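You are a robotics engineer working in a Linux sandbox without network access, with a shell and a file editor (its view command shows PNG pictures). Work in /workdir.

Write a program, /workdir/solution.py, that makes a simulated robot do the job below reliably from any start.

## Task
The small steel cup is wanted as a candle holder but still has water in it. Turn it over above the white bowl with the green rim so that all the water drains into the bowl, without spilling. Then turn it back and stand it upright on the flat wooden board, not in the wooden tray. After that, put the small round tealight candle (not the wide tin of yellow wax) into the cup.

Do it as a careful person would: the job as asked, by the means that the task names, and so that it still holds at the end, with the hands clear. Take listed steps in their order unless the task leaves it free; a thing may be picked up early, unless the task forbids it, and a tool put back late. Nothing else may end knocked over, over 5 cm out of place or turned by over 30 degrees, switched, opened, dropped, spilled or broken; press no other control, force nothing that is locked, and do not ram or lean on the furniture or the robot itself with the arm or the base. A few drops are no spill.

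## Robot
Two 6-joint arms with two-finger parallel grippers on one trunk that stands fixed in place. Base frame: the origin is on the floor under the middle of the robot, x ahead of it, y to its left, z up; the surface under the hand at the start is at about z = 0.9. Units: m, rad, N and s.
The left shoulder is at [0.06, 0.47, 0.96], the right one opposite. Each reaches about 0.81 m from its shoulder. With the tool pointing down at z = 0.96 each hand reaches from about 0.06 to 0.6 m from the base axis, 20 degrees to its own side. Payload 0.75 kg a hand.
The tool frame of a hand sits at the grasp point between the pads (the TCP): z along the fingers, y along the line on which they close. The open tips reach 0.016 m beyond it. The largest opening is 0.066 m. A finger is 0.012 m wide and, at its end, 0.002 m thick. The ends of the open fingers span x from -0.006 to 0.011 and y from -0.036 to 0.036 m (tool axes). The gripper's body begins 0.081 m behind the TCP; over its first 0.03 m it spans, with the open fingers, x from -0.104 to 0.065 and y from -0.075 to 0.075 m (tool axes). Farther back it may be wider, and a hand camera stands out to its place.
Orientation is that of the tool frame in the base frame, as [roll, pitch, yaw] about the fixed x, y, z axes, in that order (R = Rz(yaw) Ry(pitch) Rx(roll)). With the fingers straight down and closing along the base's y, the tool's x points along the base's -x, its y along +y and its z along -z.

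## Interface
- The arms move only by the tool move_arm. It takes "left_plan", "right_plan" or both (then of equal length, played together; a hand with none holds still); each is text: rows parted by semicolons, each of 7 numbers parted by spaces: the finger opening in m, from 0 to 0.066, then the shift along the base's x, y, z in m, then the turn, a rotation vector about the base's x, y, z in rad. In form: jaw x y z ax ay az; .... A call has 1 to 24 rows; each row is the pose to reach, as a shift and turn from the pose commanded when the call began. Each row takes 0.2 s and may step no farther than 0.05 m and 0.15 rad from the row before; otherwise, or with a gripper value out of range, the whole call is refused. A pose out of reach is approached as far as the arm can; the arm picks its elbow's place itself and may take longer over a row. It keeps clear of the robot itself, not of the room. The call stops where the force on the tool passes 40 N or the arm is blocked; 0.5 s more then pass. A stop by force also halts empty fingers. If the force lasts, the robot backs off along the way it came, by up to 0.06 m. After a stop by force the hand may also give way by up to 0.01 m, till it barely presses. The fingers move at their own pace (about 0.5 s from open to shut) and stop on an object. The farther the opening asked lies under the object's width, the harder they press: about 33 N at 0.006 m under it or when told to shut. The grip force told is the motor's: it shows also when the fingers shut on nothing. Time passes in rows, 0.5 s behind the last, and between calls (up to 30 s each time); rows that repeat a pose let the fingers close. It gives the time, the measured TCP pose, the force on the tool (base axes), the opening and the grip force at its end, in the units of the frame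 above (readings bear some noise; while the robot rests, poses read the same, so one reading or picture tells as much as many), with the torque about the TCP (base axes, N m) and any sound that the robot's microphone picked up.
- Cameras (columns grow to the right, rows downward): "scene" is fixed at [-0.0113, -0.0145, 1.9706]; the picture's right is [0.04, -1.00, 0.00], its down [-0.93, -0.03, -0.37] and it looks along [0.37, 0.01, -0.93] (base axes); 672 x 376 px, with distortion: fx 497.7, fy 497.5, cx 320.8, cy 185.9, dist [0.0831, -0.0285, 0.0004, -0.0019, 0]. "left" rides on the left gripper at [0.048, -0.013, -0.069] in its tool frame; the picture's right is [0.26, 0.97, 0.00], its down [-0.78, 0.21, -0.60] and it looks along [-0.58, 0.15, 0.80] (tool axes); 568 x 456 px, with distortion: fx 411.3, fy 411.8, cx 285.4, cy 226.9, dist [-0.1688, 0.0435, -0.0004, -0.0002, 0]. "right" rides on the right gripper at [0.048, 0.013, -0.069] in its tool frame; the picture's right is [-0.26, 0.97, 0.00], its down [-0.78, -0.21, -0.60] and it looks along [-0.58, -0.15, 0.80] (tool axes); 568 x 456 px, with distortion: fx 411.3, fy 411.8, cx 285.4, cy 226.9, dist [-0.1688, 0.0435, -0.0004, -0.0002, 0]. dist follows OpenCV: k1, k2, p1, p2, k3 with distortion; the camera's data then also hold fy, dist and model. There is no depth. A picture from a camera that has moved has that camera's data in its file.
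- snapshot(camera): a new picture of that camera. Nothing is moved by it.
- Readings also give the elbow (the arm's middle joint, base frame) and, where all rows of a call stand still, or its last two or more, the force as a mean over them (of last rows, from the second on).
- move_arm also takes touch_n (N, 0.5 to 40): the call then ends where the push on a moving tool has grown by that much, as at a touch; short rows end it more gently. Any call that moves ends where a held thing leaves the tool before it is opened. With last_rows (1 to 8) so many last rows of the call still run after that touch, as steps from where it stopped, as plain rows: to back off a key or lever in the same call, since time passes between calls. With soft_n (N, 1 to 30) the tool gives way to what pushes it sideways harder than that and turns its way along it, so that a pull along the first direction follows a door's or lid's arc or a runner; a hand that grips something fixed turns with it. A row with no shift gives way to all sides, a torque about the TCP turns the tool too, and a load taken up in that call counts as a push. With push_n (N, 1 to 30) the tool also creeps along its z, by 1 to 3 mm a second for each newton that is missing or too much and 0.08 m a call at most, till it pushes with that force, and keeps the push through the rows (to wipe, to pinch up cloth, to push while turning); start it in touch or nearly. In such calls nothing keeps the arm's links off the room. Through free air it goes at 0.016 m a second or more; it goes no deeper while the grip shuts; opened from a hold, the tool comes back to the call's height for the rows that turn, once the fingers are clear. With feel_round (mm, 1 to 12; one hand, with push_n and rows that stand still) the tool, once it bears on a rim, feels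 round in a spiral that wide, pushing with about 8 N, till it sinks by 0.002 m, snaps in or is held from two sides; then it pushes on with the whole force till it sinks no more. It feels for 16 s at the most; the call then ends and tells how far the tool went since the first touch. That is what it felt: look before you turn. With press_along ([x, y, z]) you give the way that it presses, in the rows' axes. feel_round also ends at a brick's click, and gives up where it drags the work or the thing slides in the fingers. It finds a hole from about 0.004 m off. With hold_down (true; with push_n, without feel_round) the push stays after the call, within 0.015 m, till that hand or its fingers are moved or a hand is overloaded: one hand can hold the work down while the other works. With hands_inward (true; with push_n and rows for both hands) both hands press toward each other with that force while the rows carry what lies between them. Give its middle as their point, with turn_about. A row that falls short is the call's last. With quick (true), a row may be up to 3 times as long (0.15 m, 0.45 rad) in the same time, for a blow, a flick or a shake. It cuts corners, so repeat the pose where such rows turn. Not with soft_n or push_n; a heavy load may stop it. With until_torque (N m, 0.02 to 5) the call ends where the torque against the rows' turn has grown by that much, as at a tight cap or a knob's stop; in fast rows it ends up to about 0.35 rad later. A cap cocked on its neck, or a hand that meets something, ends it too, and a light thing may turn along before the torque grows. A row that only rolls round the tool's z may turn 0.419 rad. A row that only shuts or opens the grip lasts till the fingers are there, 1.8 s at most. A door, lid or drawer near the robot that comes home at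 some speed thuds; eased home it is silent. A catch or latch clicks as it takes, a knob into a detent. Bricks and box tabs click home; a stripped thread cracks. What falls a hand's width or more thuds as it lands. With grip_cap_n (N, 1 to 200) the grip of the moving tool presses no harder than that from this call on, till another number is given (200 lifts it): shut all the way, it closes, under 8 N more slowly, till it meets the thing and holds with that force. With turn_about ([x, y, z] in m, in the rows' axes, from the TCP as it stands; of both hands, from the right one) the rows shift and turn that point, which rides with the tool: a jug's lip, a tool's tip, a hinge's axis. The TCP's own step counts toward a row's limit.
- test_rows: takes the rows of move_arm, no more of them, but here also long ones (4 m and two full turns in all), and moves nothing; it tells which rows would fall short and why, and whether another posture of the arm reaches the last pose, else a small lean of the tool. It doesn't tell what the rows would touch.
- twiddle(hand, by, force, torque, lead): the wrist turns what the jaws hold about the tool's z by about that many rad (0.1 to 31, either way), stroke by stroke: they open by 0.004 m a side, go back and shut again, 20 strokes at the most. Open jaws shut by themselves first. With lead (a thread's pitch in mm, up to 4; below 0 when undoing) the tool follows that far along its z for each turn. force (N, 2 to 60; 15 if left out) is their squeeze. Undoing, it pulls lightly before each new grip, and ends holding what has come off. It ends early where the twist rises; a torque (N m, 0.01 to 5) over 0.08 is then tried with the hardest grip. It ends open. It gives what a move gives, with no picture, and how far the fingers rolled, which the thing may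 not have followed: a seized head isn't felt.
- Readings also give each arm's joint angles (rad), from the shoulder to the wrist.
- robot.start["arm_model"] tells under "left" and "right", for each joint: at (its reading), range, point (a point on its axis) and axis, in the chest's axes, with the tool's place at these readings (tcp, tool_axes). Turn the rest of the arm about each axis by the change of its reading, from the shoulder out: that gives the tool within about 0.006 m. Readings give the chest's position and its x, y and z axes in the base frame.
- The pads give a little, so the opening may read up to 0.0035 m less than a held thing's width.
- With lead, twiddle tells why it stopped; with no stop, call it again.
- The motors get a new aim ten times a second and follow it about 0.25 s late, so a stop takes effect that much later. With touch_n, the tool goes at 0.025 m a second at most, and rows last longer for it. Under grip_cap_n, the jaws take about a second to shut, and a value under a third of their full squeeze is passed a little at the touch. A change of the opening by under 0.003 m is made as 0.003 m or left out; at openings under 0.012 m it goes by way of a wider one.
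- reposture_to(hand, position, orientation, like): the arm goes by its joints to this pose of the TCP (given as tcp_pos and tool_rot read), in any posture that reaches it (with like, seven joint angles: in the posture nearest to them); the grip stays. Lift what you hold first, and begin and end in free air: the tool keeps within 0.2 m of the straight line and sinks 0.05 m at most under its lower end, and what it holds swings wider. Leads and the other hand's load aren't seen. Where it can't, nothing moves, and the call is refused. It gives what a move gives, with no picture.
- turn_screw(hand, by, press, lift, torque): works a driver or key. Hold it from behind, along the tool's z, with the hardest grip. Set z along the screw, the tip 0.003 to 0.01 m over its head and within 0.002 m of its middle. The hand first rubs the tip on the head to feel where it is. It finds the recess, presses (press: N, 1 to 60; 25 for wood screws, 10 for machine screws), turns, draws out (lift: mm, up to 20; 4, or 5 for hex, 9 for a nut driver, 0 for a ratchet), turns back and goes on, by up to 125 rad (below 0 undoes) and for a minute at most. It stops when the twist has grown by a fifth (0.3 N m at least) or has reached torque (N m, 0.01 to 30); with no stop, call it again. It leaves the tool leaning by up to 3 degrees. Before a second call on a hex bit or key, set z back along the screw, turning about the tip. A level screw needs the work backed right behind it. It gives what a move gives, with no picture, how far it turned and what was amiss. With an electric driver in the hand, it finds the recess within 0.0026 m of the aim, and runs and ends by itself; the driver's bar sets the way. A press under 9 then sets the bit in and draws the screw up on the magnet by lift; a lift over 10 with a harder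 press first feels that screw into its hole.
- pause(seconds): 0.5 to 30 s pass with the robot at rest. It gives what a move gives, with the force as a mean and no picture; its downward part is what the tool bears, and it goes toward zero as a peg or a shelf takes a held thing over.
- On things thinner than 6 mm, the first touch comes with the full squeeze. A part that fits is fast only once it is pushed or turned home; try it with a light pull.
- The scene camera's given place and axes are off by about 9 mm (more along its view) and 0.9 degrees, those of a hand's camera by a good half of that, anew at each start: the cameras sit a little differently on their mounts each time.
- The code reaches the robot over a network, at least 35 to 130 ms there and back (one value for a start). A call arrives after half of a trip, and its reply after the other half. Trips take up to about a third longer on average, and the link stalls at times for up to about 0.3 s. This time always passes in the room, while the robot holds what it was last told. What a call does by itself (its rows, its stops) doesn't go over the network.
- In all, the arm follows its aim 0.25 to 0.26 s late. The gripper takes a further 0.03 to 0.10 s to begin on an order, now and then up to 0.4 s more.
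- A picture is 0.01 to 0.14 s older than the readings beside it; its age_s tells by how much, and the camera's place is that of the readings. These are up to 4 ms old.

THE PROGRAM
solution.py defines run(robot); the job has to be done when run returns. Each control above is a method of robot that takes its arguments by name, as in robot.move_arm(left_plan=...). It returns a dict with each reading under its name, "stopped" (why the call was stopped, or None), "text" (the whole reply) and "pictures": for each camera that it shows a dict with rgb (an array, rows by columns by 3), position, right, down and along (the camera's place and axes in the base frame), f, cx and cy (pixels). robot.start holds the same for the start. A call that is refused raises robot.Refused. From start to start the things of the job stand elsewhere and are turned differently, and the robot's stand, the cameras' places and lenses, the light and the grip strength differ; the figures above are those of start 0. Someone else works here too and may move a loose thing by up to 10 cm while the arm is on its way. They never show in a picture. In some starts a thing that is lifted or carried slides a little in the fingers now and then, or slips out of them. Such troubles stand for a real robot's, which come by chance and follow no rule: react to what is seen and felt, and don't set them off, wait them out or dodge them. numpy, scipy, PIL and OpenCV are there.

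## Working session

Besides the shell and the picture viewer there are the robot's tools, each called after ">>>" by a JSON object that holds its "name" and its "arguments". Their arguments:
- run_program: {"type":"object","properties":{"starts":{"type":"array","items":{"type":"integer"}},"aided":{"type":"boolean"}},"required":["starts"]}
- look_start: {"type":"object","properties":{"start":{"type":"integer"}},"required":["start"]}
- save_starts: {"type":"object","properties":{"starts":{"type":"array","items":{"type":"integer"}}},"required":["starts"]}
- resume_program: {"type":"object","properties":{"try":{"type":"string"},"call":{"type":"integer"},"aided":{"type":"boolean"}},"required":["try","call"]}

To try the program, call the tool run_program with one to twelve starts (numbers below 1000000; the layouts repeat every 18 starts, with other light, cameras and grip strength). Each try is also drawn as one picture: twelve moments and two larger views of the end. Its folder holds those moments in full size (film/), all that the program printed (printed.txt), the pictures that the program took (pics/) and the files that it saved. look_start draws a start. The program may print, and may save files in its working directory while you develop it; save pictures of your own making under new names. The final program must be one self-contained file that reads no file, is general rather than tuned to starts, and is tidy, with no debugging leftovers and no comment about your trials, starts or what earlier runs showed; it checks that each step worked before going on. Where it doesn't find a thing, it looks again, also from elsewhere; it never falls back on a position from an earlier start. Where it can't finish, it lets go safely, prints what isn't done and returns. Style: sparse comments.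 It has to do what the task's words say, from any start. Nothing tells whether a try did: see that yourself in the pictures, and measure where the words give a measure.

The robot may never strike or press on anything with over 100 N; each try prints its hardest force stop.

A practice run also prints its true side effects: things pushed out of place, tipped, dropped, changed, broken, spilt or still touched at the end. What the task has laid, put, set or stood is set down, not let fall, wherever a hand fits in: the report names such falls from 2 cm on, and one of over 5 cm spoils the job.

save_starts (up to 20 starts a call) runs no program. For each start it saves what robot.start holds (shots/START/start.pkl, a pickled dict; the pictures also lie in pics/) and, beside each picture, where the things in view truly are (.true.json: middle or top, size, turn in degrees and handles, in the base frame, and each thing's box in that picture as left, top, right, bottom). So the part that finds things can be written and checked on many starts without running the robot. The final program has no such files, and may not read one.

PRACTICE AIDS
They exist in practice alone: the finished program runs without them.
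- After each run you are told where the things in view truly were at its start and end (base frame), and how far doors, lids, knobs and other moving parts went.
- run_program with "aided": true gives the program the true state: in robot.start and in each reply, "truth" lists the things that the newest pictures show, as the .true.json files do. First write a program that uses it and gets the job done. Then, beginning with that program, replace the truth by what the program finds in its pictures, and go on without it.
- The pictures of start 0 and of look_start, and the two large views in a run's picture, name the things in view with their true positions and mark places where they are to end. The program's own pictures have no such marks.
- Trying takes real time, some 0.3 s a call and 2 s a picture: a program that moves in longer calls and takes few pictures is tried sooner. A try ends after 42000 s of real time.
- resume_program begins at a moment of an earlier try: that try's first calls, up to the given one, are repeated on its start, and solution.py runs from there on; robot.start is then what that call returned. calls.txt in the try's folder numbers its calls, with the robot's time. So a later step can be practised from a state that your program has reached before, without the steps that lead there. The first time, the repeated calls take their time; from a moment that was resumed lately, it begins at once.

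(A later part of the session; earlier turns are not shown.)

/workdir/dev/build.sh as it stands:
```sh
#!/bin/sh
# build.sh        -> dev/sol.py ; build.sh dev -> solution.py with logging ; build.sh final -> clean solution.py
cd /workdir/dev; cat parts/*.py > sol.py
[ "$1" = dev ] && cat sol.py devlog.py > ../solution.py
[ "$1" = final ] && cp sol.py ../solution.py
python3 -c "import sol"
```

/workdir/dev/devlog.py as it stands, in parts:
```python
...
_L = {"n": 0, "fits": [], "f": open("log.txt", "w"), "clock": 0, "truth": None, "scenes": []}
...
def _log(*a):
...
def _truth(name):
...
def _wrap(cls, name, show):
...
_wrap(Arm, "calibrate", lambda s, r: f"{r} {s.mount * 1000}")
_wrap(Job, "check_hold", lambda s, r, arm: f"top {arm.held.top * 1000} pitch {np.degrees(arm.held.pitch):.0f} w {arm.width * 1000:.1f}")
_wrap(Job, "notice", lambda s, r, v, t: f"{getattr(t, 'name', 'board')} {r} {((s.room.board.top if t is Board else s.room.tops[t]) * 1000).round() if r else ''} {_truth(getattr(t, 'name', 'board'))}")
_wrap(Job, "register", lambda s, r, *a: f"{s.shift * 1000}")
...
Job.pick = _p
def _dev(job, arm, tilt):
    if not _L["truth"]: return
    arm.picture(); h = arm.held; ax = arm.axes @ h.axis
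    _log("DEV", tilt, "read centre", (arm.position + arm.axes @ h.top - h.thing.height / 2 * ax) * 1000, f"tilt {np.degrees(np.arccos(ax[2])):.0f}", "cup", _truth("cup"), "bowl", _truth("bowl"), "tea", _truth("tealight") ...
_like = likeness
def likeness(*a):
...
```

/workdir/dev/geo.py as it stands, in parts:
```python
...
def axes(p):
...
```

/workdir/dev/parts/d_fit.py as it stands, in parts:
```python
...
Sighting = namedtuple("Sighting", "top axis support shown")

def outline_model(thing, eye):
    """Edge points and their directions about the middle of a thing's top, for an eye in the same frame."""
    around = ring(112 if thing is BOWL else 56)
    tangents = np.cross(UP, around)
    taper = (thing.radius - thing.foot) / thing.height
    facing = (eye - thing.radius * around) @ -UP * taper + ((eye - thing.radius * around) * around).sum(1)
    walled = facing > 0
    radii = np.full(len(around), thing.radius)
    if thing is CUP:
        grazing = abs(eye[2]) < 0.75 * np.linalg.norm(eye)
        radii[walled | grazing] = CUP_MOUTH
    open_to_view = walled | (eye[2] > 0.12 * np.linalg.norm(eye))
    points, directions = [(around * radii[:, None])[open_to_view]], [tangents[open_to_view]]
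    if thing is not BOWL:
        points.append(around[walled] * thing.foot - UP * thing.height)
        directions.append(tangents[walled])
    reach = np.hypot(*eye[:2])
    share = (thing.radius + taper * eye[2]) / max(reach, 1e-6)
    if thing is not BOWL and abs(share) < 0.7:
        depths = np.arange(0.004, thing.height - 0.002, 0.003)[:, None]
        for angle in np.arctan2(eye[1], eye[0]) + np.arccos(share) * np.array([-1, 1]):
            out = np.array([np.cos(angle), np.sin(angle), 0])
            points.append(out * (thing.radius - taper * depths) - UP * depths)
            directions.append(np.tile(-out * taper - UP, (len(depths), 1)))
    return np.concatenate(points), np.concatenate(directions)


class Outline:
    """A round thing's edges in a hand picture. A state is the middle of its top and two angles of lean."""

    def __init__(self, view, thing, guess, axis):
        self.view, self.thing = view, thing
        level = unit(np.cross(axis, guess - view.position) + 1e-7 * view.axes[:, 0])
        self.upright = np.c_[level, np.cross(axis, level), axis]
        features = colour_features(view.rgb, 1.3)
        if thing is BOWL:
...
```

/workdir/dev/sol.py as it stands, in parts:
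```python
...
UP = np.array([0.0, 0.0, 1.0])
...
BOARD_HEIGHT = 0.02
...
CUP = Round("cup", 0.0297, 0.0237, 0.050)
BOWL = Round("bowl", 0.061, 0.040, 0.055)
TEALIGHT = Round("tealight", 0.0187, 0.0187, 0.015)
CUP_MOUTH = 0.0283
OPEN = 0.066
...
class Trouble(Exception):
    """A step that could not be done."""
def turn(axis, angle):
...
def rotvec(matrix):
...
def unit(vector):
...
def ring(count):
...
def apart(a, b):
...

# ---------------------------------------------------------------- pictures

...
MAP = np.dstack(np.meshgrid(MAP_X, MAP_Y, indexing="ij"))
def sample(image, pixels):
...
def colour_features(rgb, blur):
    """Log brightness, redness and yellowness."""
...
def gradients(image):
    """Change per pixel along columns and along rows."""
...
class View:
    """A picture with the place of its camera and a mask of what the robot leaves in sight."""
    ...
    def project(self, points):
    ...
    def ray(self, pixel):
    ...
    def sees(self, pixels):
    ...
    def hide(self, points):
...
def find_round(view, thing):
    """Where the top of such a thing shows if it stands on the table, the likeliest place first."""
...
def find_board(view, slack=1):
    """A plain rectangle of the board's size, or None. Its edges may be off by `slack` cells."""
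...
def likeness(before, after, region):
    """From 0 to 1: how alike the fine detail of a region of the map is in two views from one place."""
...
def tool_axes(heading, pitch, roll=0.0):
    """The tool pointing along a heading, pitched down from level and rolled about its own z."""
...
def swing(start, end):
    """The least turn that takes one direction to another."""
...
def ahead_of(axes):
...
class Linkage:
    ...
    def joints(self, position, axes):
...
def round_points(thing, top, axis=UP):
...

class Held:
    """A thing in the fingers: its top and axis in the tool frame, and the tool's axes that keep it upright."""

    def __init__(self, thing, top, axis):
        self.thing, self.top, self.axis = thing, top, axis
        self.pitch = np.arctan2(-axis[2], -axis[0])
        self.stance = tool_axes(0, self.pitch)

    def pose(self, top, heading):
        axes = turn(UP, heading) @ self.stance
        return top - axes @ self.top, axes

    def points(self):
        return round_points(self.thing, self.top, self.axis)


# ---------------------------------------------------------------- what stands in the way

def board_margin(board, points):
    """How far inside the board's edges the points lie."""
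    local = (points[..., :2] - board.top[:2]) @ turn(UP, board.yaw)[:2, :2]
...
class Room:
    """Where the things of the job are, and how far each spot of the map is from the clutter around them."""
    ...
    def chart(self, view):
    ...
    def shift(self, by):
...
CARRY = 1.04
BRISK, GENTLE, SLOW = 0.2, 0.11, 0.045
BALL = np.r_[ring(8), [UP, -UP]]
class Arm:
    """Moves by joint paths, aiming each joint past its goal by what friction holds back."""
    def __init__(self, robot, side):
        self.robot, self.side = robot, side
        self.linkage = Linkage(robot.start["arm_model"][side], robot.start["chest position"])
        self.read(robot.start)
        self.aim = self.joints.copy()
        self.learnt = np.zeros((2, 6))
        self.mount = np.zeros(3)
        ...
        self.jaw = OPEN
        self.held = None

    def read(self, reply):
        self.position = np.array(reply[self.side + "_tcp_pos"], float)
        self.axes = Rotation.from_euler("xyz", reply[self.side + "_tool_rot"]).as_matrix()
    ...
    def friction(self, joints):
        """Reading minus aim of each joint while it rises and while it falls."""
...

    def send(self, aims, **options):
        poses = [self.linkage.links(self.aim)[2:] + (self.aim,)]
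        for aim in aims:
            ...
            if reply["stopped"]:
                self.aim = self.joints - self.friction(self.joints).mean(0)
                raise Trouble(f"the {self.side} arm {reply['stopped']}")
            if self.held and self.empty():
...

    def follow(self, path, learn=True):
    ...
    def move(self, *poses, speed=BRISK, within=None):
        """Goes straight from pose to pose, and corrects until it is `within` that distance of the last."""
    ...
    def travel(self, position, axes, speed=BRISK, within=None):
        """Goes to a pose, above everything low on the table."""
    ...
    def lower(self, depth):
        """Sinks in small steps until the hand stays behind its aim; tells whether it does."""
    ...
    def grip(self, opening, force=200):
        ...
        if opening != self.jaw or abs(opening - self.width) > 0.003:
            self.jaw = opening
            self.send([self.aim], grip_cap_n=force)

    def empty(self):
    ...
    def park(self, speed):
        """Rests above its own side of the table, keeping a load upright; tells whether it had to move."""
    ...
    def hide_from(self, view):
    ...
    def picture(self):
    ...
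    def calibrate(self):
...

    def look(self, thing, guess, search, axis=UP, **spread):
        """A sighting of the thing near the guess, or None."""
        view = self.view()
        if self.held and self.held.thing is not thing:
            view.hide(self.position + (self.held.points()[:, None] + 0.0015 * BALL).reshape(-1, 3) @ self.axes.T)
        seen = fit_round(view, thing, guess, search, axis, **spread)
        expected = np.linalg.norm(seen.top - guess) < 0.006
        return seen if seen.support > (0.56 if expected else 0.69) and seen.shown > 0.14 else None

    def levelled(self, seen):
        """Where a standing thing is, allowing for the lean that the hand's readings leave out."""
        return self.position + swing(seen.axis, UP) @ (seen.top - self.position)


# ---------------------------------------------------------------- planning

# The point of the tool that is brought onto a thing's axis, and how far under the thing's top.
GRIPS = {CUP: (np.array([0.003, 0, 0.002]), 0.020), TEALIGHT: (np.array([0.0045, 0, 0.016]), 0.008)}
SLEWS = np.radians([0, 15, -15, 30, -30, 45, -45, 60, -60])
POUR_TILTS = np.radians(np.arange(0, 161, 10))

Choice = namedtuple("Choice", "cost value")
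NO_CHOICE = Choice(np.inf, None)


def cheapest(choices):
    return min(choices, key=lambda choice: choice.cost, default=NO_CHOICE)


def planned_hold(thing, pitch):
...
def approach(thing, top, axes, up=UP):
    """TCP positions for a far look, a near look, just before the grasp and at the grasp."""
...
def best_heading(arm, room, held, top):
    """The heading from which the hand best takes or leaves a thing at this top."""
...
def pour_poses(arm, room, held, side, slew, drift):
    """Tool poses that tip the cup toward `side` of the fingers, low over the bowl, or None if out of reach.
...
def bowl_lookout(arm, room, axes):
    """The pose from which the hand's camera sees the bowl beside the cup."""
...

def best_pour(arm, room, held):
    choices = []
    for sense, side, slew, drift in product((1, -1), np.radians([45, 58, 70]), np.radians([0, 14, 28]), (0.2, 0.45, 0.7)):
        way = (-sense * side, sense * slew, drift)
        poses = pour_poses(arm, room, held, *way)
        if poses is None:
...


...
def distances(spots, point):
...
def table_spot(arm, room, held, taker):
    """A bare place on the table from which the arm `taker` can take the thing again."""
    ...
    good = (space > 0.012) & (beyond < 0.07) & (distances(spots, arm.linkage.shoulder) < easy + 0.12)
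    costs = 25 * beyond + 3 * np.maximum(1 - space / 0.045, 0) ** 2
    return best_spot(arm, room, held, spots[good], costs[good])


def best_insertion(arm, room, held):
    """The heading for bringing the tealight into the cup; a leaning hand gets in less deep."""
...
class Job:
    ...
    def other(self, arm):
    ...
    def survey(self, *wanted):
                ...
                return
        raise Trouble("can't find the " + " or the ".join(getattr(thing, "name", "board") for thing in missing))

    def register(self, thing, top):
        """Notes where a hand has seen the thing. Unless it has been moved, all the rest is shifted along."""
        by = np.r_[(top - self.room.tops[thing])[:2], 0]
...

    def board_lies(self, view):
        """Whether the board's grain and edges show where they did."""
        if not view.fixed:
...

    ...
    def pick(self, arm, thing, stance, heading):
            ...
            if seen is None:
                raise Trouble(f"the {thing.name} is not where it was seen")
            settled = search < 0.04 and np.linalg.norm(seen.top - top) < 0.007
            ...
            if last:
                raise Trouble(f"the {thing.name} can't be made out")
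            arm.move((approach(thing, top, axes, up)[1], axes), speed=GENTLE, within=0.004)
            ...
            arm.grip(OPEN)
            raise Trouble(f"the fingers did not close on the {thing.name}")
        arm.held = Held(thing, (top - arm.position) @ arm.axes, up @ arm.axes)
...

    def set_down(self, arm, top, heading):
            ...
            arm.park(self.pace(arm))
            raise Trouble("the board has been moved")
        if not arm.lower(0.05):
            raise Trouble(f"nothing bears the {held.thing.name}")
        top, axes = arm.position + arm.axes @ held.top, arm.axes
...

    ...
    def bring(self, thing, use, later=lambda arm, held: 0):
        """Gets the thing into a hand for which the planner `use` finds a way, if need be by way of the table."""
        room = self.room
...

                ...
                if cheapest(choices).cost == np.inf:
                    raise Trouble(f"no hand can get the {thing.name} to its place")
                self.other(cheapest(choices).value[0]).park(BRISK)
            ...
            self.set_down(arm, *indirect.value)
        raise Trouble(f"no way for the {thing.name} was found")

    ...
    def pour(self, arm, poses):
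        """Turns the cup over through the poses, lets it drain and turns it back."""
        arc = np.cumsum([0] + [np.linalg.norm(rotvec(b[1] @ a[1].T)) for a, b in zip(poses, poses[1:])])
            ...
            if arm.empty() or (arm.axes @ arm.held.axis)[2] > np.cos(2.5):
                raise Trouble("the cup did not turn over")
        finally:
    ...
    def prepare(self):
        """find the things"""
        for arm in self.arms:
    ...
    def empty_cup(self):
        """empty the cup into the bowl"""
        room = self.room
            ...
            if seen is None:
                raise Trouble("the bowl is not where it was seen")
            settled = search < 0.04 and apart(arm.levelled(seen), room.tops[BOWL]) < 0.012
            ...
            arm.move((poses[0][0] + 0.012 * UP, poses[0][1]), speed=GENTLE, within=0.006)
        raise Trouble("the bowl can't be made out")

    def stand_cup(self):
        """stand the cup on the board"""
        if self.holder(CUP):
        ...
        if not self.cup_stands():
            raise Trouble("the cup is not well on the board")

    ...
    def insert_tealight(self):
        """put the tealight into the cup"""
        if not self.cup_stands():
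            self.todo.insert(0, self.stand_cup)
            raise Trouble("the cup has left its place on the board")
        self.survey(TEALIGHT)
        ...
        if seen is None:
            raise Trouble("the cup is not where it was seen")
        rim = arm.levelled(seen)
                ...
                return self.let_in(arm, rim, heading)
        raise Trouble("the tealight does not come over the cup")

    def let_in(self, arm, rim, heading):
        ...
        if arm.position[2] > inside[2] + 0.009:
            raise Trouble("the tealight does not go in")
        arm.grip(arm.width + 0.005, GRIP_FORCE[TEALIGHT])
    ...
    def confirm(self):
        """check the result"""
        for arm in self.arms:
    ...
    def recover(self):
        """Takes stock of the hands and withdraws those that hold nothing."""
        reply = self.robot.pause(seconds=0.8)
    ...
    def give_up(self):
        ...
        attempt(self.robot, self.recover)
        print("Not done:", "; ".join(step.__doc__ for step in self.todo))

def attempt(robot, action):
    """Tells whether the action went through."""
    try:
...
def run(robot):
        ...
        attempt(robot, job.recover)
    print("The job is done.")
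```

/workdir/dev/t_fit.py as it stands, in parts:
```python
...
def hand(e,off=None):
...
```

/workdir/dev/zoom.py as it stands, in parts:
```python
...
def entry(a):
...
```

View /tmp/m0.png

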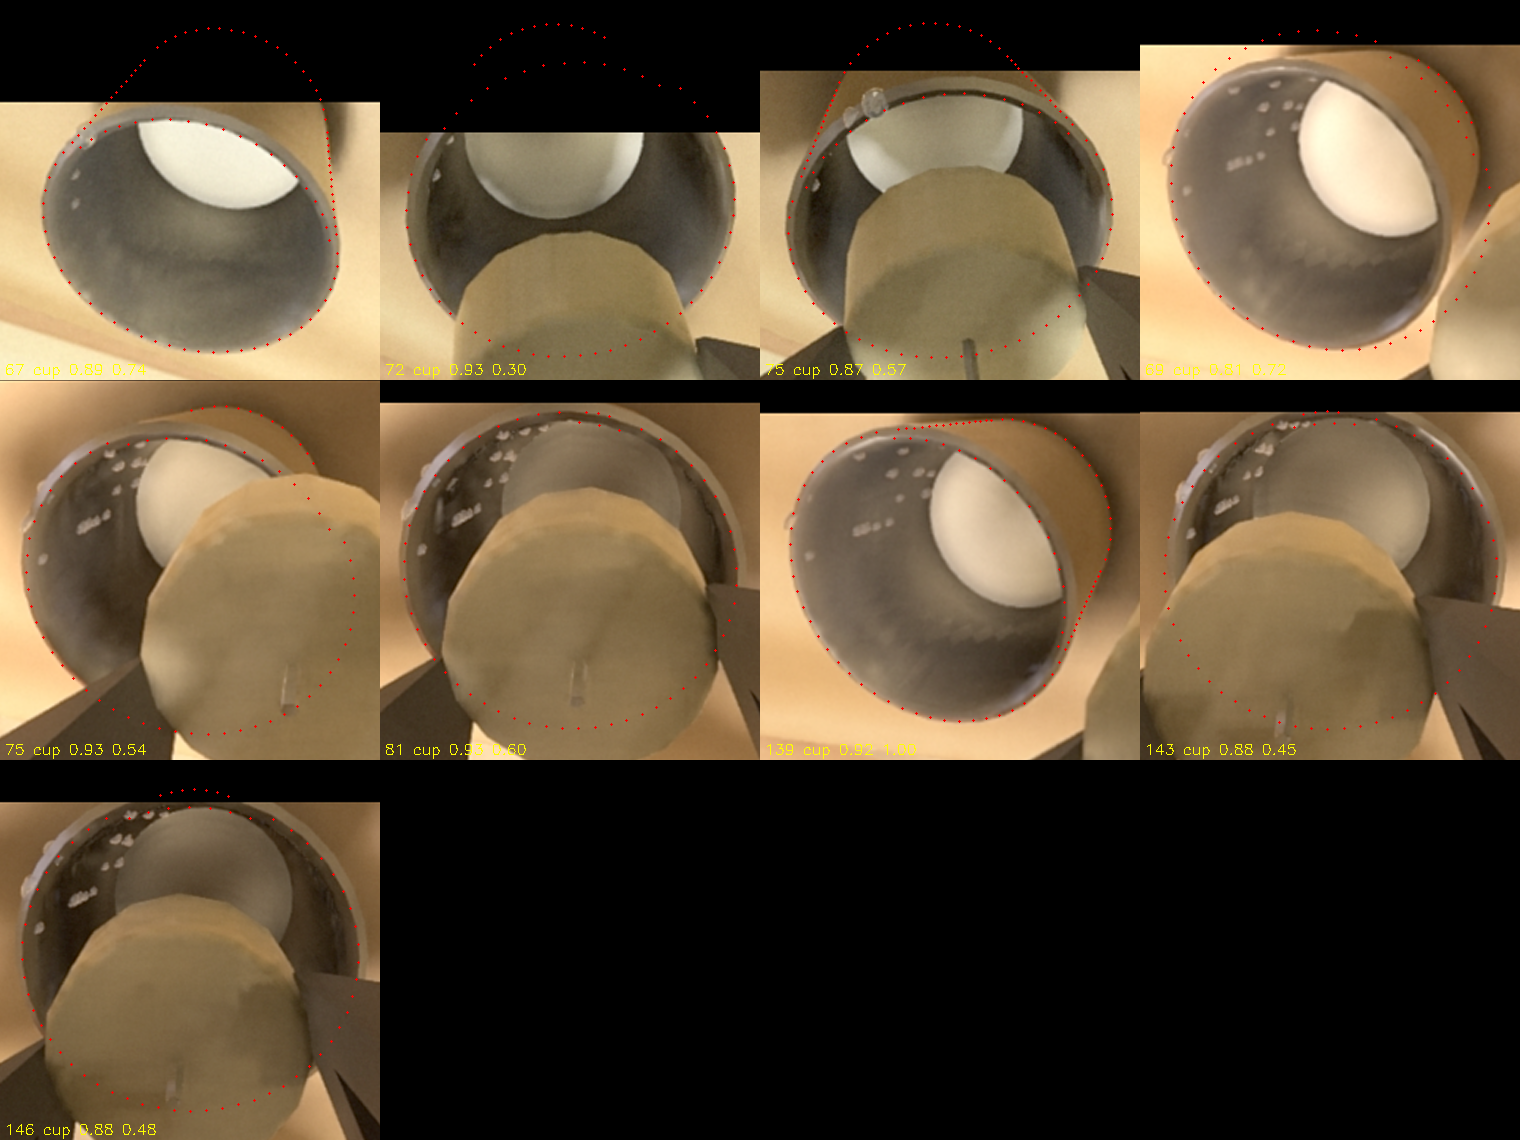

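```bash
cd /workdir/dev; python3 - <<'E'
s=open('parts/d_fit.py').read()
s=s.replace('''def outline_model(thing, eye):
    """Edge points and their directions about the middle of a thing's top, for an eye in the same frame."""
''','''def outline_model(thing, eye, both=False):
    """Edge points and their directions about the middle of a thing's top, for an eye in the same frame.

    Of the two edges of the cup's rim it has the one that mostly shows better, or `both`."""
''')
s=s.replace('''    if thing is not BOWL:
        points.append(around[walled] * thing.foot - UP * thing.height)
''','''    if both:
        points.append(around * (thing.radius + CUP_MOUTH - radii)[:, None])
        directions.append(tangents)
    if thing is not BOWL:
        points.append(around[walled] * thing.foot - UP * thing.height)
''')
a=s.index('class Outline:')
s=s[:a]+'''def spread(steps):
    return np.arange(-steps, steps + 1) / max(steps, 1)


class Outline:
    """A round thing's edges in a hand picture. A state is the middle of its top and two angles of lean.

    The guess of the top's middle may be off by about `height` along the axis, that of the axis by about `lean`."""

    def __init__(self, view, thing, guess, axis, lean, height):
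        self.view, self.thing, self.guess, self.lean, self.height = view, thing, guess, lean, height
        level = unit(np.cross(axis, guess - view.position) + 1e-7 * view.axes[:, 0])
        self.upright = np.c_[level, np.cross(axis, level), axis]
        features = colour_features(view.rgb, 1.3)
        if thing is BOWL:
            features = features[..., :1] - 0.5 * features[..., 1:].sum(-1, keepdims=True)
        self.slopes = [slope.reshape(features.shape) for slope in gradients(features)]
        self.inner = cv2.erode(view.free, np.ones((7, 7), np.uint8), borderValue=0).astype(np.float32)

    def frame(self, state):
        return turn(self.upright[:, :2] @ state[3:], 1) @ self.upright

    def model(self, state, both=False):
        return outline_model(self.thing, (self.view.position - state[:3]) @ self.frame(state), both)

    def drawn(self, state, model):
        """The model's pixels and normals; those of a rim point inward."""
        frame = self.frame(state)
        points = state[:3] + model[0] @ frame.T
        pixels = self.view.project(points)
        tangent = unit(self.view.project(points + 0.001 * model[1] @ frame.T) - pixels)
        return pixels, np.c_[tangent[:, 1], -tangent[:, 0]]

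    def contrast(self, by_col, by_row, normal_col, normal_row):
        """How much more the colour changes across an edge than along it. The bowl must be whiter inside."""
        across = by_col * normal_col + by_row * normal_row
        across = across[..., 0] if self.thing is BOWL else np.linalg.norm(across, axis=-1)
        return (across - np.linalg.norm(by_row * normal_col - by_col * normal_row, axis=-1)).clip(0)

    def candidates(self, search):
        """Slides outlines of many sizes and leans over the picture; gives the best few that differ."""
        view = self.view
        sight, distance = unit(self.guess - view.position), np.linalg.norm(self.guess - view.position)
        radius = self.thing.radius / distance * view.focal[0]
        step = int(np.clip(radius / 24, 3, 7))
        reach = int(search / distance * view.focal[0] / step) + 1
        border = reach + 150
        layers = []
        for angle in np.arange(24 if self.thing is BOWL else 12) * np.pi / 12:
            size = self.contrast(*self.slopes, np.float32(np.cos(angle)), np.float32(np.sin(angle)))
            edge = np.where(self.inner > 0, size / (size + (0.04 if self.thing is BOWL else 0.012)), 0.3)
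            edge = cv2.blur(cv2.dilate(edge.astype(np.float32), np.ones((step, step), np.uint8)), (step, step))
            layers.append(np.pad(edge[::step, ::step], border, constant_values=0.3))
        slant = 1 - (sight @ self.upright[:, 2]) ** 2
        sizes = min((self.height + search * slant) / distance, 0.24)
        scales = 1 + sizes * spread(int(sizes / 0.03) + 1)
        leans = 1.3 * self.lean * spread(round(self.lean * max(slant, 0.5 * (self.thing is CUP)) * radius / step / 1.1))
        trials = []
        for scale, tilt, roll in product(scales, leans, leans):
            state = np.r_[view.position + sight * distance * scale, tilt, roll]
            pixels, normals = self.drawn(state, self.model(state))
            kinds = np.round(np.arctan2(normals[:, 1], normals[:, 0]) / (np.pi / 12)).astype(int) % len(layers)
            cells = np.round(pixels / step).astype(int) + border - reach
            cells = np.clip(cells, 0, np.array(layers[0].shape[::-1]) - 2 * reach - 1)
            score = sum(layers[k][r:r + 2 * reach + 1, c:c + 2 * reach + 1] for k, (c, r) in zip(kinds, cells))
            row, col = np.unravel_index(score.argmax(), score.shape)
            moved = view.ray(view.project(state[:3]) + step * np.array([col - reach, row - reach]))
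            state[:3] = view.position + moved * distance * scale
            trials.append((score[row, col] / len(kinds), state))
        chosen = []
        for _, state in sorted(trials, key=lambda trial: -trial[0]):
            if all(np.linalg.norm(state[:3] - other[:3]) > 0.08 * distance * len(chosen) / 5 for other in chosen):
                chosen.append(state)
        return chosen[:5]

    def refine(self, state, spans, both=False):
        """Draws the outline to the edges within each span of pixels in turn. Gives the state, the share of
        the outline in sight that lies on edges, and the share in sight."""
        eye = self.view.position
        for span in spans:
            model = self.model(state, both)
            across = np.arange(-span, span + 0.01, 0.5)
            pixels, normals = self.drawn(state, model)
            probes = pixels[:, None] + across[None, :, None] * normals[:, None]
            slopes = [sample(slope, probes).reshape(*probes.shape[:2], -1) for slope in self.slopes]
            size = self.contrast(*slopes, *normals.T[..., None, None])
            size = size * sample(self.inner, probes) * np.exp(-0.5 * (across / span) ** 2)
            weight = size ** 4 + 1e-20
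            edge = pixels + ((weight * across).sum(1) / weight.sum(1))[:, None] * normals
            trust = size.max(1) / (size.max(1) + 0.008)

            def misfit(trial):
                off = ((self.drawn(trial, model)[0] - edge) * normals).sum(1) * trust
                rise = (trial[:3] - eye) @ self.frame(trial)[:, 2] - (self.guess - eye) @ self.upright[:, 2]
                return np.r_[off / (1 + off ** 2) ** 0.25, 2.5 * trial[3:] / self.lean, 5 * rise / self.height]
            state = least_squares(misfit, state, x_scale=[0.001] * 3 + [0.02] * 2, max_nfev=6).x
        pixels = self.drawn(state, model)[0]
        shown = sample(self.inner, pixels) > 0.5
        near = np.abs(((pixels - edge) * normals).sum(1)) < spans[-1] / 1.5
        return state, float(np.sum(trust * near * shown) / max(shown.sum(), 20)), float(shown.mean())


def fit_round(view, thing, guess, search, axis=UP, lean=0.08, height=0.015):
    """Fits a round thing to a hand picture; its top may be up to `search` beside the guess."""
    outline = Outline(view, thing, guess, axis, lean, height)
    fits = [outline.refine(state, (12, 9, 7, 5, 3)) for state in outline.candidates(search)]
    state, support, shown = max(fits, key=lambda fit: fit[1] * fit[2] ** 0.2)
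    sight = np.r_[state[:3] - view.position, 0, 0]
    if thing is CUP and -unit(sight[:3]) @ axis > 0.7:
        # From above, taking one edge of the rim for the other would put the cup a twentieth off in distance.
        fits = [outline.refine(state + share * sight, (3, 2, 1.5), True) for share in 0.05 * spread(3)]
        state = max(fits, key=lambda fit: fit[1] * fit[2] ** 0.2)[0]
    return Sighting(state[:3], outline.frame(state)[:, 2], support, shown)
'''
open('parts/d_fit.py','w').write(s)
E
tail -c 200 parts/d_fit.py; head -c 200 parts/e_kin.py; ./build.sh; python3 t_ins.py 013_start11 013_start3
```

```text
ight, (3, 2, 1.5), True) for share in 0.05 * spread(3)]
        state = max(fits, key=lambda fit: fit[1] * fit[2] ** 0.2)[0]
    return Sighting(state[:3], outline.frame(state)[:, 2], support, shown)
# ---------------------------------------------------------------- the arm's geometry

def tool_axes(heading, pitch, roll=0.0):
    """The tool pointing along a heading, pitched down from level and ro013_start11 67 old err [ 5.  -0.3 -1.9] new err [ 3.7 -0.3 -0.3] [0.6 2.5] 0.89 0.74 0.52
013_start11 72 old err [ 1.4 -1.  -4. ] new err [ 2.  -0.6 -3.4] [-0.1  1.8] 0.93 0.29 0.43
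013_start11 75 old err [ 1.9  1.1 -3.4] new err [ 1.3  0.3 -2.7] [0.2 3.1] 0.87 0.57 0.47
013_start3 69 old err [-11.2   8.3   0.4] new err [-1.9  3.1 -8.1] [ 2.4 -3. ] 0.93 0.8 0.51
013_start3 75 old err [-0.9  3.7 -4.2] new err [-1.   2.2 -3.9] [ 1.7 -2.3] 0.88 0.52 0.42
013_start3 81 old err [ 1.8  1.9 -8.7] new err [-0.2  1.1 -4.2] [ 0.9 -1.3] 0.92 0.6 0.44
013_start3 139 old err [-0.6  3.4 -9.3] new err [-0.8  3.7 -8.2] [ 3.  -3.4] 0.92 1.0 0.51
013_start3 143 old err [ 2.5  3.3 -4.6] new err [ 2.2  3.3 -4.7] [-0.1  1. ] 0.86 0.51 0.43
013_start3 146 old err [ 2.3  2.9 -7.9] new err [ 0.2  1.7 -3.4] [ 1.  -1.4] 0.88 0.48 0.43
```

```bash
cd /workdir/dev; cat > t_rim.py <<'E'
from zoom import *
np.set_printoptions(precision=2,suppress=True,linewidth=200)
for a in ['013_start11:72','013_start11:75','013_start3:81','013_start3:143','013_start3:146','013_start3:139','013_start3:99','013_start11:47']:
    e=entry(a);v=view(e['view']);s=S.fit_round(v,S.CUP,e['guess'],e['search'],e['axis'],**e['kw'])
    F=S.swing(S.UP,s.axis);R=np.arange(0.025,0.0325,0.00025);d=S.ring(120)@F.T
    U=v.project(s.top+d[:,None]*R[None,:,None]);ok=v.sees(U).all(1)
    f=S.colour_features(v.rgb,0.7);p=S.sample(f,U)[ok];g=np.linalg.norm(np.gradient(p,axis=1),axis=-1)
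    print(a,ok.sum(),(g.mean(0)*1000).round().astype(int))
print((R*1000))
E
python3 t_rim.py
```

```text
013_start11:72 42 [ 42  41  42  42  50  60  62  63  61  49  41  42  56  76  80  64  52  59  95 146 141  81  31  14   9   7   7   7   6   7]
013_start11:75 60 [ 38  39  47  56  55  54  63  83 106 108  72  59 135 162 105  48  42  65 124 158 128  76  39  22  19  20  18  16  15  16]
013_start3:81 49 [ 64  57  44  55  65  61  71  65  47  33  31  57 132 187 138  56  26  33  66 112 117  70  33  19  12  10  10  10  11  12]
013_start3:143 41 [ 35  35  38  40  41  40  43  49  54  64  73  69  57  58  64  71  82  97 113 123 115  84  70  93  93  79  68  59  51  49]
013_start3:146 42 [ 60  57  50  44  51  64  78  66  47  36  32  55 140 214 160  60  25  28  57 103 102  62  37  26  15  12  12  12  11  12]
013_start3:139 120 [15 16 18 21 23 26 30 32 34 37 45 58 73 81 74 65 63 68 71 68 62 53 43 34 28 23 18 14 12 11]
013_start3:99 120 [18 18 19 20 23 27 28 29 37 49 62 74 88 98 96 82 69 60 51 43 38 35 35 36 34 31 27 21 15 13]
013_start11:47 120 [24 24 25 26 27 27 27 28 31 38 50 67 85 96 92 78 60 49 43 41 40 41 47 52 53 49 39 29 21 18]
[25.   25.25 25.5  25.75 26.   26.25 26.5  26.75 27.   27.25 27.5  27.75 28.   28.25 28.5  28.75 29.   29.25 29.5  29.75 30.   30.25 30.5  30.75 31.   31.25 31.5  31.75 32.   32.25]
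```

```bash
cd /workdir/dev; printf '\n\n' >> parts/d_fit.py; python3 - <<'E'
import re
def sub(path, old, new):
    s=open(path).read(); assert s.count(old)==1,(path,old[:60],s.count(old)); open(path,'w').write(s.replace(old,new))
# --- Held
sub('parts/e_kin.py','''class Held:
''','''# The point of the tool that is brought onto a thing's axis, and how far under the thing's top.
GRIPS = {CUP: (np.array([0.003, 0, 0.002]), 0.020), TEALIGHT: (np.array([0.0045, 0, 0.016]), 0.009)}


class Held:
''')
sub('parts/e_kin.py','''        return round_points(self.thing, self.top, self.axis)
''','''        return round_points(self.thing, self.top, self.axis)

    def secure(self):
        pad, planned = GRIPS[self.thing]
        depth = (self.top - pad) @ self.axis
        return 0.3 * planned < depth < 1.7 * planned and np.linalg.norm(self.top - depth * self.axis - pad) < 0.01
''')
sub('parts/h_plan.py','''# The point of the tool that is brought onto a thing's axis, and how far under the thing's top.
GRIPS = {CUP: (np.array([0.003, 0, 0.002]), 0.020), TEALIGHT: (np.array([0.0045, 0, 0.016]), 0.008)}
''','')
sub('parts/h_plan.py','''def best_pour(arm, room, held):
    choices = []
''','''def best_pour(arm, room, held):
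    if not held.secure():
        return NO_CHOICE
    choices = []
''')
sub('parts/h_plan.py','''    costs = 25 * beyond + 3 * np.maximum(1 - space / 0.045, 0) ** 2
''','''    costs = 25 * beyond + 3 * np.maximum(1 - space / 0.045, 0) ** 2
    if taker is arm:
        costs += 3 * distances(spots, arm.position)
''')
# --- Arm
sub('parts/g_arm.py','''                self.aim = self.joints - self.friction(self.joints).mean(0)
''','''                self.aim = self.resting_aim()
''')
sub('parts/g_arm.py','''    def send(self, aims, **options):
''','''    def resting_aim(self):
        """The aim under which no joint creeps."""
        return self.joints - (self.friction(self.joints) + self.learnt).mean(0)

    def send(self, aims, **options):
''')
sub('parts/g_arm.py','''            self.jaw = opening
            self.send([self.aim], grip_cap_n=force)
''','''            self.jaw = opening
            self.send([self.resting_aim()], grip_cap_n=force)
''')
sub('parts/g_arm.py','''        self.held = None

    def read(''','''        self.held = None
        self.source = None  # where the held thing's top was, and the heading from which it was taken

    def read(''')
s=open('parts/g_arm.py').read()
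a=s.index('    def look(self, thing')
s=s[:a]+'''    def look(self, thing, guess, search, axis=UP, **spread):
        """A sighting of the thing near the guess, or None."""
        view = self.view()
        if self.held:
            view.hide(self.position + (self.held.points()[:, None] + 0.0015 * BALL).reshape(-1, 3) @ self.axes.T)
        seen = fit_round(view, thing, guess, search, axis, **spread)
        return seen if credible(seen, guess) else None

    def check_hold(self):
        """Measures how the thing lies in the fingers, where it may have slid or swung."""
        held, view, closing = self.held, self.view(), self.axes[:, 1]
        top, axis = self.position + self.axes @ held.top, self.axes @ held.axis
        sightings = [fit_round(view, held.thing, top, 0.014, axis, lean=0.15)]
        if sightings[0].support < 0.8:
            pad = self.position + self.axes @ GRIPS[held.thing][0]
            for swung in (turn(closing, angle) for angle in 0.6 * spread(2)):
                sightings.append(fit_round(view, held.thing, pad + swung @ (top - pad) - 0.008 * UP, 0.022, swung @ axis))
        sightings = [seen for seen in sightings if credible(seen, top)
                     and abs((seen.top - self.position) @ closing) < 0.006 and abs(seen.axis @ closing) < 0.2]
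        if sightings:
            seen = max(sightings, key=lambda seen: seen.support - 4 * np.linalg.norm(seen.top - top))
            axis = seen.axis if seen.axis @ axis < np.cos(0.09) else axis
            self.held = Held(held.thing, (seen.top - self.position) @ self.axes, axis @ self.axes)

    def levelled(self, point, up):
        """Where a point truly is, given how the upright shows: the hand's readings leave out some lean."""
        return self.position + swing(up, UP) @ (point - self.position)
'''
open('parts/g_arm.py','w').write(s)
s=open('parts/d_fit.py').read().rstrip('\n')+'''


def credible(seen, guess):
    expected = np.linalg.norm(seen.top - guess) < 0.006
    return seen.support > (0.56 if expected else 0.69) and seen.shown > 0.14


'''
open('parts/d_fit.py','w').write(s)
E
cat > parts/i_job.py <<'E'


# ---------------------------------------------------------------- the job

PITCHES = {CUP: np.radians([45, 50, 55, 60, 68]), TEALIGHT: np.radians([90, 80, 72])}
GRIP_FORCE = {CUP: 200, TEALIGHT: 12}
RELAY_COST = 2.5
PATIENCE = 10


class Job:
    def __init__(self, robot):
        self.robot = robot
        self.arms = [Arm(robot, "left"), Arm(robot, "right")]
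        self.room = Room()
        self.shift = np.zeros(3)  # from where the scene camera shows things to where the hands find them
        self.board_view = None
        self.todo = [self.prepare, self.empty_cup, self.stand_cup, self.insert_tealight, self.confirm]

    def other(self, arm):
        return self.arms[arm is self.arms[0]]

    def holder(self, thing):
        return next((arm for arm in self.arms if arm.held and arm.held.thing is thing), None)

    def nearest(self, point):
        return min(self.arms, key=lambda arm: apart(arm.linkage.shoulder, point))

    def pace(self, arm):
        return GENTLE if arm.held and self.empty_cup in self.todo else BRISK

    # Looking

    def scene(self):
        view = View(self.robot.snapshot(camera="scene")["pictures"]["scene"], fixed=True)
        view.position = view.position + self.shift
        for arm in self.arms:
            arm.hide_from(view)
        return view

    def views(self):
        """The scene camera's view with the hands out of the way, then views from the free hands."""
        for arm in self.arms:
            arm.park(self.pace(arm))
        yield self.scene()
        for arm in self.arms:
            for heading in () if arm.held else (0.9, 0.45, 1.3, 0.0):
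                axes = tool_axes(-arm.window * heading, np.pi / 2)
                arm.move((arm.linkage.shoulder + 0.3 * ahead_of(axes) + 0.2 * UP, axes))
                yield arm.view()
            arm.park(self.pace(arm))

    def notice(self, view, thing, within=np.inf):
        """Notes where the thing shows in the view, if `within` that distance of its last place."""
        room = self.room
        if thing is Board:
            if self.board_lies(view):
                return True
            board = find_board(view, 1 if view.fixed else 3) if within == np.inf else None
            if board:
                room.board, self.board_view = board, view if view.fixed else None
            return board is not None
        tops = []
        for top in find_round(view, thing):
            if all(apart(top, at) > other.radius for other, at in room.tops.items() if other.radius > thing.radius):
                raised = top + BOARD_HEIGHT * (view.position - top) / (view.position[2] - top[2])
                tops.append(raised if room.board and board_margin(room.board, raised) > 0 else top)
        for reach in (min(within, 0.03), min(within, 0.13), within):
            for top in tops:
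                if reach == np.inf or thing in room.tops and apart(top, room.tops[thing]) < reach:
                    room.tops[thing] = top
                    return True
        return False

    def survey(self, *wanted):
        """Makes sure where the things are that no hand holds."""
        view = self.scene()
        missing = [thing for thing in wanted if not self.holder(thing) and not self.notice(view, thing, 0.03)]
        for view in self.views() if missing else ():
            missing = [thing for thing in missing if not self.notice(view, thing)]
            if not missing:
                break
        if missing:
            raise Trouble("can't find the " + " or the ".join(getattr(thing, "name", "board") for thing in missing))

    def register(self, thing, top):
        """Notes where a hand has seen the thing. Unless it has been moved, all the rest is shifted along."""
        by = np.r_[(top - self.room.tops[thing])[:2], 0]
        if np.linalg.norm(by) < 0.03:
            self.shift = self.shift + by
            self.room.shift(by)
        self.room.tops[thing][:2] = top[:2]

    def board_lies(self, view):
        """Whether the board's grain and edges show where they did."""
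        if not view.fixed or self.board_view is None:
            return False
        self.board_view.position = view.position
        return likeness(self.board_view, view, board_margin(self.room.board, MAP) > -0.01) > 0.4

    def cup_stands(self):
        self.survey(Board, CUP)
        return not self.holder(CUP) and board_margin(self.room.board, self.room.tops[CUP]) > CUP.radius

    def tealight_inside(self, arm):
        """Looks into the standing cup with a free hand."""
        rim, up = self.room.tops[CUP], UP
        holds = [planned_hold(TEALIGHT, pitch) for pitch in PITCHES[TEALIGHT]]
        cost, heading, held = min(((*best_insertion(arm, self.room, held), held) for held in holds), key=lambda way: way[0])
        if heading is None:
            raise Trouble("the cup is out of reach")
        axes = turn(UP, heading) @ held.stance
        for search, back in ((0.04, [0.015, 0, -0.075]), (0.015, [-0.004, 0, -0.042])):
            arm.travel(rim + axes @ back, axes, speed=GENTLE)
            arm.grip(OPEN)
            seen = arm.look(CUP, rim, search, up)
            if seen is None or seen.axis[2] < np.cos(0.25):
                raise Trouble("the cup does not stand where it was")
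            rim, up = seen.top, unit(up + seen.axis)
        self.room.tops[CUP] = rim
        return arm.look(TEALIGHT, rim - 0.032 * up, 0.006, up, lean=0.05, height=0.006) is not None

    # Taking and leaving

    def close_in(self, arm, thing, level):
        """Brings the open fingers before the thing, look by look; gives its top, its axis and the tool's axes."""
        top, up, axes = self.room.tops[thing], UP, level
        arm.travel(approach(thing, top, axes)[0], axes)
        for search in (0.04, 0.02, 0.02, 0.02, 0.02):
            seen = arm.look(thing, top, search, up)
            if seen is None:
                raise Trouble(f"the {thing.name} is not where it was seen")
            settled = search < 0.04 and np.linalg.norm(seen.top - top) < 0.007
            top, up = seen.top, unit(up + seen.axis)
            axes = swing(UP, up) @ level
            near, before = approach(thing, top, axes, up)[1:3]
            if settled:
                arm.move((before, axes), speed=SLOW, within=0.003)
                seen = arm.look(thing, top, 0.012, up)
                if seen and np.linalg.norm(seen.top - top) < 0.012:
                    return seen.top, up, axes
            arm.move((near, axes), speed=GENTLE, within=0.004)
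        raise Trouble(f"the {thing.name} can't be made out")

    def pick(self, arm, thing, stance, heading):
        arm.grip(OPEN)
        top, up, axes = self.close_in(arm, thing, turn(UP, heading) @ stance)
        self.register(thing, top)
        before, grasp = approach(thing, top, axes, up)[2:]
        if abs((before - arm.position) @ axes[:, 1]) > (0.0015 if thing is CUP else 0.003):
            arm.move((before, axes), speed=SLOW, within=0.002)
        arm.move((grasp, axes), speed=SLOW, within=0.002)
        arm.grip(0, GRIP_FORCE[thing])
        if not 1.5 * thing.radius < arm.width < 2.2 * thing.radius:
            arm.grip(OPEN)
            raise Trouble(f"the fingers did not close on the {thing.name}")
        arm.held, arm.source = Held(thing, (top - arm.position) @ arm.axes, up @ arm.axes), (top, heading)
        del self.room.tops[thing]
        arm.move((arm.position + 0.025 * UP, axes), speed=SLOW)
        arm.check_hold()
        if not arm.held.secure():
            self.set_down(arm, top, heading)
            raise Trouble(f"the {thing.name} did not sit well in the fingers")

    def set_down(self, arm, top, heading):
        far = apart(top, arm.position + arm.axes @ arm.held.top) > 0.03
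        above = np.r_[top[:2], CARRY + 0.015 if far else top[2] + 0.035]
        arm.travel(*arm.held.pose(above, heading), speed=self.pace(arm))
        arm.check_hold()
        arm.move(arm.held.pose(top + 0.018 * UP, heading), speed=0.7 * GENTLE, within=0.004)
        if board_margin(self.room.board, top) > 0 and self.board_view and not self.board_lies(self.scene()):
            raise Trouble("the board has been moved")
        pitch = arm.held.pitch
        arm.check_hold()
        held = arm.held
        if abs(held.pitch - pitch) > 0.1:
            arm.move(held.pose(top + 0.018 * UP, heading), speed=0.7 * GENTLE, within=0.004)
        if not arm.lower(0.055):
            raise Trouble(f"nothing bears the {held.thing.name}")
        top, axes = arm.position + arm.axes @ held.top, arm.axes
        arm.grip(OPEN)
        self.room.tops[held.thing] = top
        near, before = approach(held.thing, top, axes)[1:3]
        arm.move((before + 0.004 * UP, axes), (near + 0.01 * UP, axes), speed=0.7 * GENTLE)
        seen = arm.look(held.thing, top, 0.02)
        if seen is None or seen.axis[2] < np.cos(0.25):
            raise Trouble(f"the {held.thing.name} does not stand where it was left")
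        self.room.tops[held.thing] = seen.top

    def put_aside(self, arm):
        spot = table_spot(arm, self.room, arm.held, arm).value
        self.set_down(arm, *(spot or arm.source))

    def bring(self, thing, use, later=lambda arm, held: 0):
        """Gets the thing into a hand for which the planner `use` finds a way, if need be by way of the table."""
        room = self.room
        for arm in self.arms:
            if arm.held and arm.held.thing is not thing:
                self.put_aside(arm)
        holds = [planned_hold(thing, pitch) for pitch in PITCHES[thing]]
        costs = {arm: [use(arm, room, held).cost for held in holds] for arm in self.arms}

        def relay(arm, held, taker):
            spot = table_spot(arm, room, held, taker)
            return Choice(RELAY_COST + spot.cost + min(costs[taker]), spot.value)

        for _ in range(3):
            if self.holder(thing) is None:
                choices = []
                for arm in self.arms:
                    for held, cost in zip(holds, costs[arm]):
                        way = best_heading(arm, room, held, room.tops[thing])
                        if way.cost < cheapest(choices).cost:
                            cost = min(cost + later(arm, held), relay(arm, held, self.other(arm)).cost)
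                            choices.append(Choice(way.cost + cost, (arm, thing, held.stance, way.value)))
                if cheapest(choices).cost == np.inf:
                    raise Trouble(f"no hand can get the {thing.name} to its place")
                self.other(cheapest(choices).value[0]).park(BRISK)
                self.pick(*cheapest(choices).value)
            arm = self.holder(thing)
            direct, indirect = use(arm, room, arm.held), cheapest(relay(arm, arm.held, taker) for taker in self.arms)
            if direct.cost < indirect.cost + 1:
                return arm, direct.value
            self.set_down(arm, *(indirect.value or arm.source))
        raise Trouble(f"no way for the {thing.name} was found")

    def board_spot(self, arm, room, held):
        return board_spot(arm, room, held, self.nearest(room.board.top))

    def pour(self, arm, poses):
        """Turns the cup over through the poses, lets it drain and turns it back."""
        arc = np.cumsum([0] + [np.linalg.norm(rotvec(b[1] @ a[1].T)) for a, b in zip(poses, poses[1:])])
        path = CubicSpline(arc, [arm.linkage.joints(*pose) for pose in poses])

        def sweep(end):
            steps = np.linspace(0, arc[-1], 100)
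            start = steps[np.linalg.norm(path(steps) - arm.joints, axis=1).argmin()]
            arm.follow(path(np.linspace(start, end, int(abs(end - start) / 0.125) + 2)[1:]))

        try:
            sweep(arc[np.searchsorted(POUR_TILTS, 2.05)])
            sweep(arc[-1])
            arm.read(self.robot.pause(seconds=1.5))
            arm.check_hold()
            if arm.empty() or (arm.axes @ arm.held.axis)[2] > np.cos(2.2):
                raise Trouble("the cup did not turn over")
            self.todo.remove(self.empty_cup)
        finally:
            sweep(0)
        self.robot.pause(seconds=1)

    def let_in(self, arm, rim, heading):
        """Lowers the tealight as far into the cup as the fingers can open there, and lets it go."""
        held = arm.held
        position, axes = held.pose(rim, heading)
        inside = position + (rim - position - axes @ GRIPS[TEALIGHT][0]) * UP - 0.002 * UP
        arm.move((inside + 0.009 * UP, axes), speed=SLOW, within=0.002)
        for rise in (0, 0.005, 0.01):
            arm.move((inside + rise * UP, axes), speed=SLOW)
            if arm.position[2] > inside[2] + rise + 0.006:
                raise Trouble("the tealight does not go in")
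            arm.grip(arm.width + 0.005, GRIP_FORCE[TEALIGHT])
            # Closing again shows whether it has gone, and keeps the fingers from catching the cup.
            arm.grip(TEALIGHT.radius, GRIP_FORCE[TEALIGHT])
            if arm.width < 1.6 * TEALIGHT.radius:
                return arm.move((inside + 0.03 * UP, axes), speed=SLOW)
            arm.held = held
        raise Trouble("the fingers can't open in the cup")

    # The steps

    def prepare(self):
        """find the things"""
        for arm in self.arms:
            arm.park(BRISK)
            arm.calibrate()
        self.survey(Board, BOWL, CUP, TEALIGHT)
        self.room.chart(self.scene())

    def empty_cup(self):
        """empty the cup into the bowl"""
        room = self.room
        self.survey(BOWL, CUP)
        arm, way = self.bring(CUP, best_pour, lambda arm, held: min(self.board_spot(arm, room, held).cost, RELAY_COST))
        arm.travel(*bowl_lookout(arm, room, pour_poses(arm, room, arm.held, *way)[0][1]), speed=GENTLE)
        for search in (0.04, 0.02, 0.02, 0.02):
            arm.check_hold()
            seen = arm.look(BOWL, room.tops[BOWL], search)
            if seen is None:
                raise Trouble("the bowl is not where it was seen")
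            bowl = arm.levelled(seen.top, seen.axis)
            settled = search < 0.04 and apart(bowl, room.tops[BOWL]) < 0.012
            self.register(BOWL, bowl)
            poses = pour_poses(arm, room, arm.held, *way)
            if poses is None or not arm.held.secure():
                raise Trouble("the cup can't be turned over as it is held")
            if settled and np.linalg.norm(rotvec(poses[0][1] @ arm.axes.T)) < 0.1:
                return self.pour(arm, poses)
            arm.move((poses[0][0] + 0.012 * UP, poses[0][1]), speed=GENTLE, within=0.006)
        raise Trouble("the bowl can't be made out")

    def stand_cup(self):
        """stand the cup on the board"""
        if self.holder(CUP):
            self.holder(CUP).check_hold()
        if self.cup_stands():
            return
        arm, spot = self.bring(CUP, self.board_spot)
        self.set_down(arm, *spot)
        arm.park(BRISK)
        if not self.cup_stands():
            raise Trouble("the cup is not well on the board")

    def insert_tealight(self):
        """put the tealight into the cup"""
        room = self.room
        if not self.cup_stands():
            self.todo.insert(0, self.stand_cup)
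            raise Trouble("the cup has left its place on the board")
        if TEALIGHT not in room.tops and not self.holder(TEALIGHT) and self.tealight_inside(self.nearest(room.tops[CUP])):
            return
        self.survey(TEALIGHT)
        arm, heading = self.bring(TEALIGHT, best_insertion)
        rim, up, axes = room.tops[CUP], UP, turn(UP, heading) @ arm.held.stance
        arm.travel(rim - axes @ [0.02, 0.065 * arm.window, 0.085], axes)
        for search, height in ((0.04, 0.04), (0.02, 0.028), (0.012, 0.028), (0.012, 0.028), (0.012, 0.028)):
            arm.check_hold()
            seen = arm.look(CUP, rim, search, up)
            if seen is None:
                raise Trouble("the cup is not where it was seen")
            up = unit(up + seen.axis)
            rim = room.tops[CUP] = arm.levelled(seen.top, up)
            if search < 0.02 and apart(rim, arm.position + arm.axes @ arm.held.top) < 0.004:
                break
            arm.move(arm.held.pose(rim + height * UP, heading), speed=GENTLE, within=0.002)
        else:
            raise Trouble("the tealight does not come over the cup")
        self.let_in(arm, rim, heading)
        if not self.tealight_inside(arm):
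            raise Trouble("the tealight does not show in the cup")

    def confirm(self):
        """check the result"""
        for arm in self.arms:
            arm.park(BRISK)
        if not self.cup_stands():
            self.todo.insert(0, self.stand_cup)
            raise Trouble("the cup has left its place on the board")

    # When something goes wrong

    def recover(self):
        """Takes stock of the hands and withdraws those that hold nothing."""
        reply = self.robot.pause(seconds=0.8)
        for arm in self.arms:
            arm.read(reply)
            if arm.held is None or arm.empty():
                arm.held = None
                arm.park(BRISK)
                arm.grip(OPEN)

    def give_up(self):
        for arm in self.arms:
            if arm.held:
                attempt(self.robot, lambda: self.put_aside(arm))
        attempt(self.robot, self.recover)
        print("Not done:", "; ".join(step.__doc__ for step in self.todo))


def attempt(robot, action):
    """Tells whether the action went through."""
    try:
        action()
        return True
    except (Trouble, robot.Refused) as trouble:
        print(trouble)
        return False


def run(robot):
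    job = Job(robot)
    setbacks = 0
    while job.todo:
        step = job.todo[0]
        if attempt(robot, step):
            job.todo = [later for later in job.todo if later != step]
            continue
        setbacks += 1
        if setbacks > PATIENCE:
            return job.give_up()
        attempt(robot, job.recover)
    print("The job is done.")
E
python3 - <<'E'
s=open('/workdir/dev/devlog.py').read()
s=s.replace('''_wrap(Job, "check_hold", lambda s, r, arm: f"top {arm.held.top * 1000} pitch {np.degrees(arm.held.pitch):.0f} w {arm.width * 1000:.1f}")''','''_wrap(Arm, "check_hold", lambda arm, r: f"top {arm.held.top * 1000} pitch {np.degrees(arm.held.pitch):.0f} w {arm.width * 1000:.1f} secure {arm.held.secure()}")''')
s=s.replace('lambda s, r, v, t: f"{getattr','lambda s, r, v, t, *a: f"{a} {getattr')
a=s.index('def _dev(');b=s.index('_like = likeness')
s=s[:a]+'''_grip = Arm.grip
def _g(s, opening, force=200):
    if s.held and s.held.thing is TEALIGHT and _L["truth"]:
        s.picture(); _log("RELEASE cup", _truth("cup"), "tea", _truth("tealight"), "hold", s.held.top * 1000)
    return _grip(s, opening, force)
Arm.grip = _g
'''+s[b:]
open('/workdir/dev/devlog.py','w').write(s)
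E
./build.sh dev; python3 -m pyflakes sol.py 2>/dev/null | head
```

```text
(no output)
```

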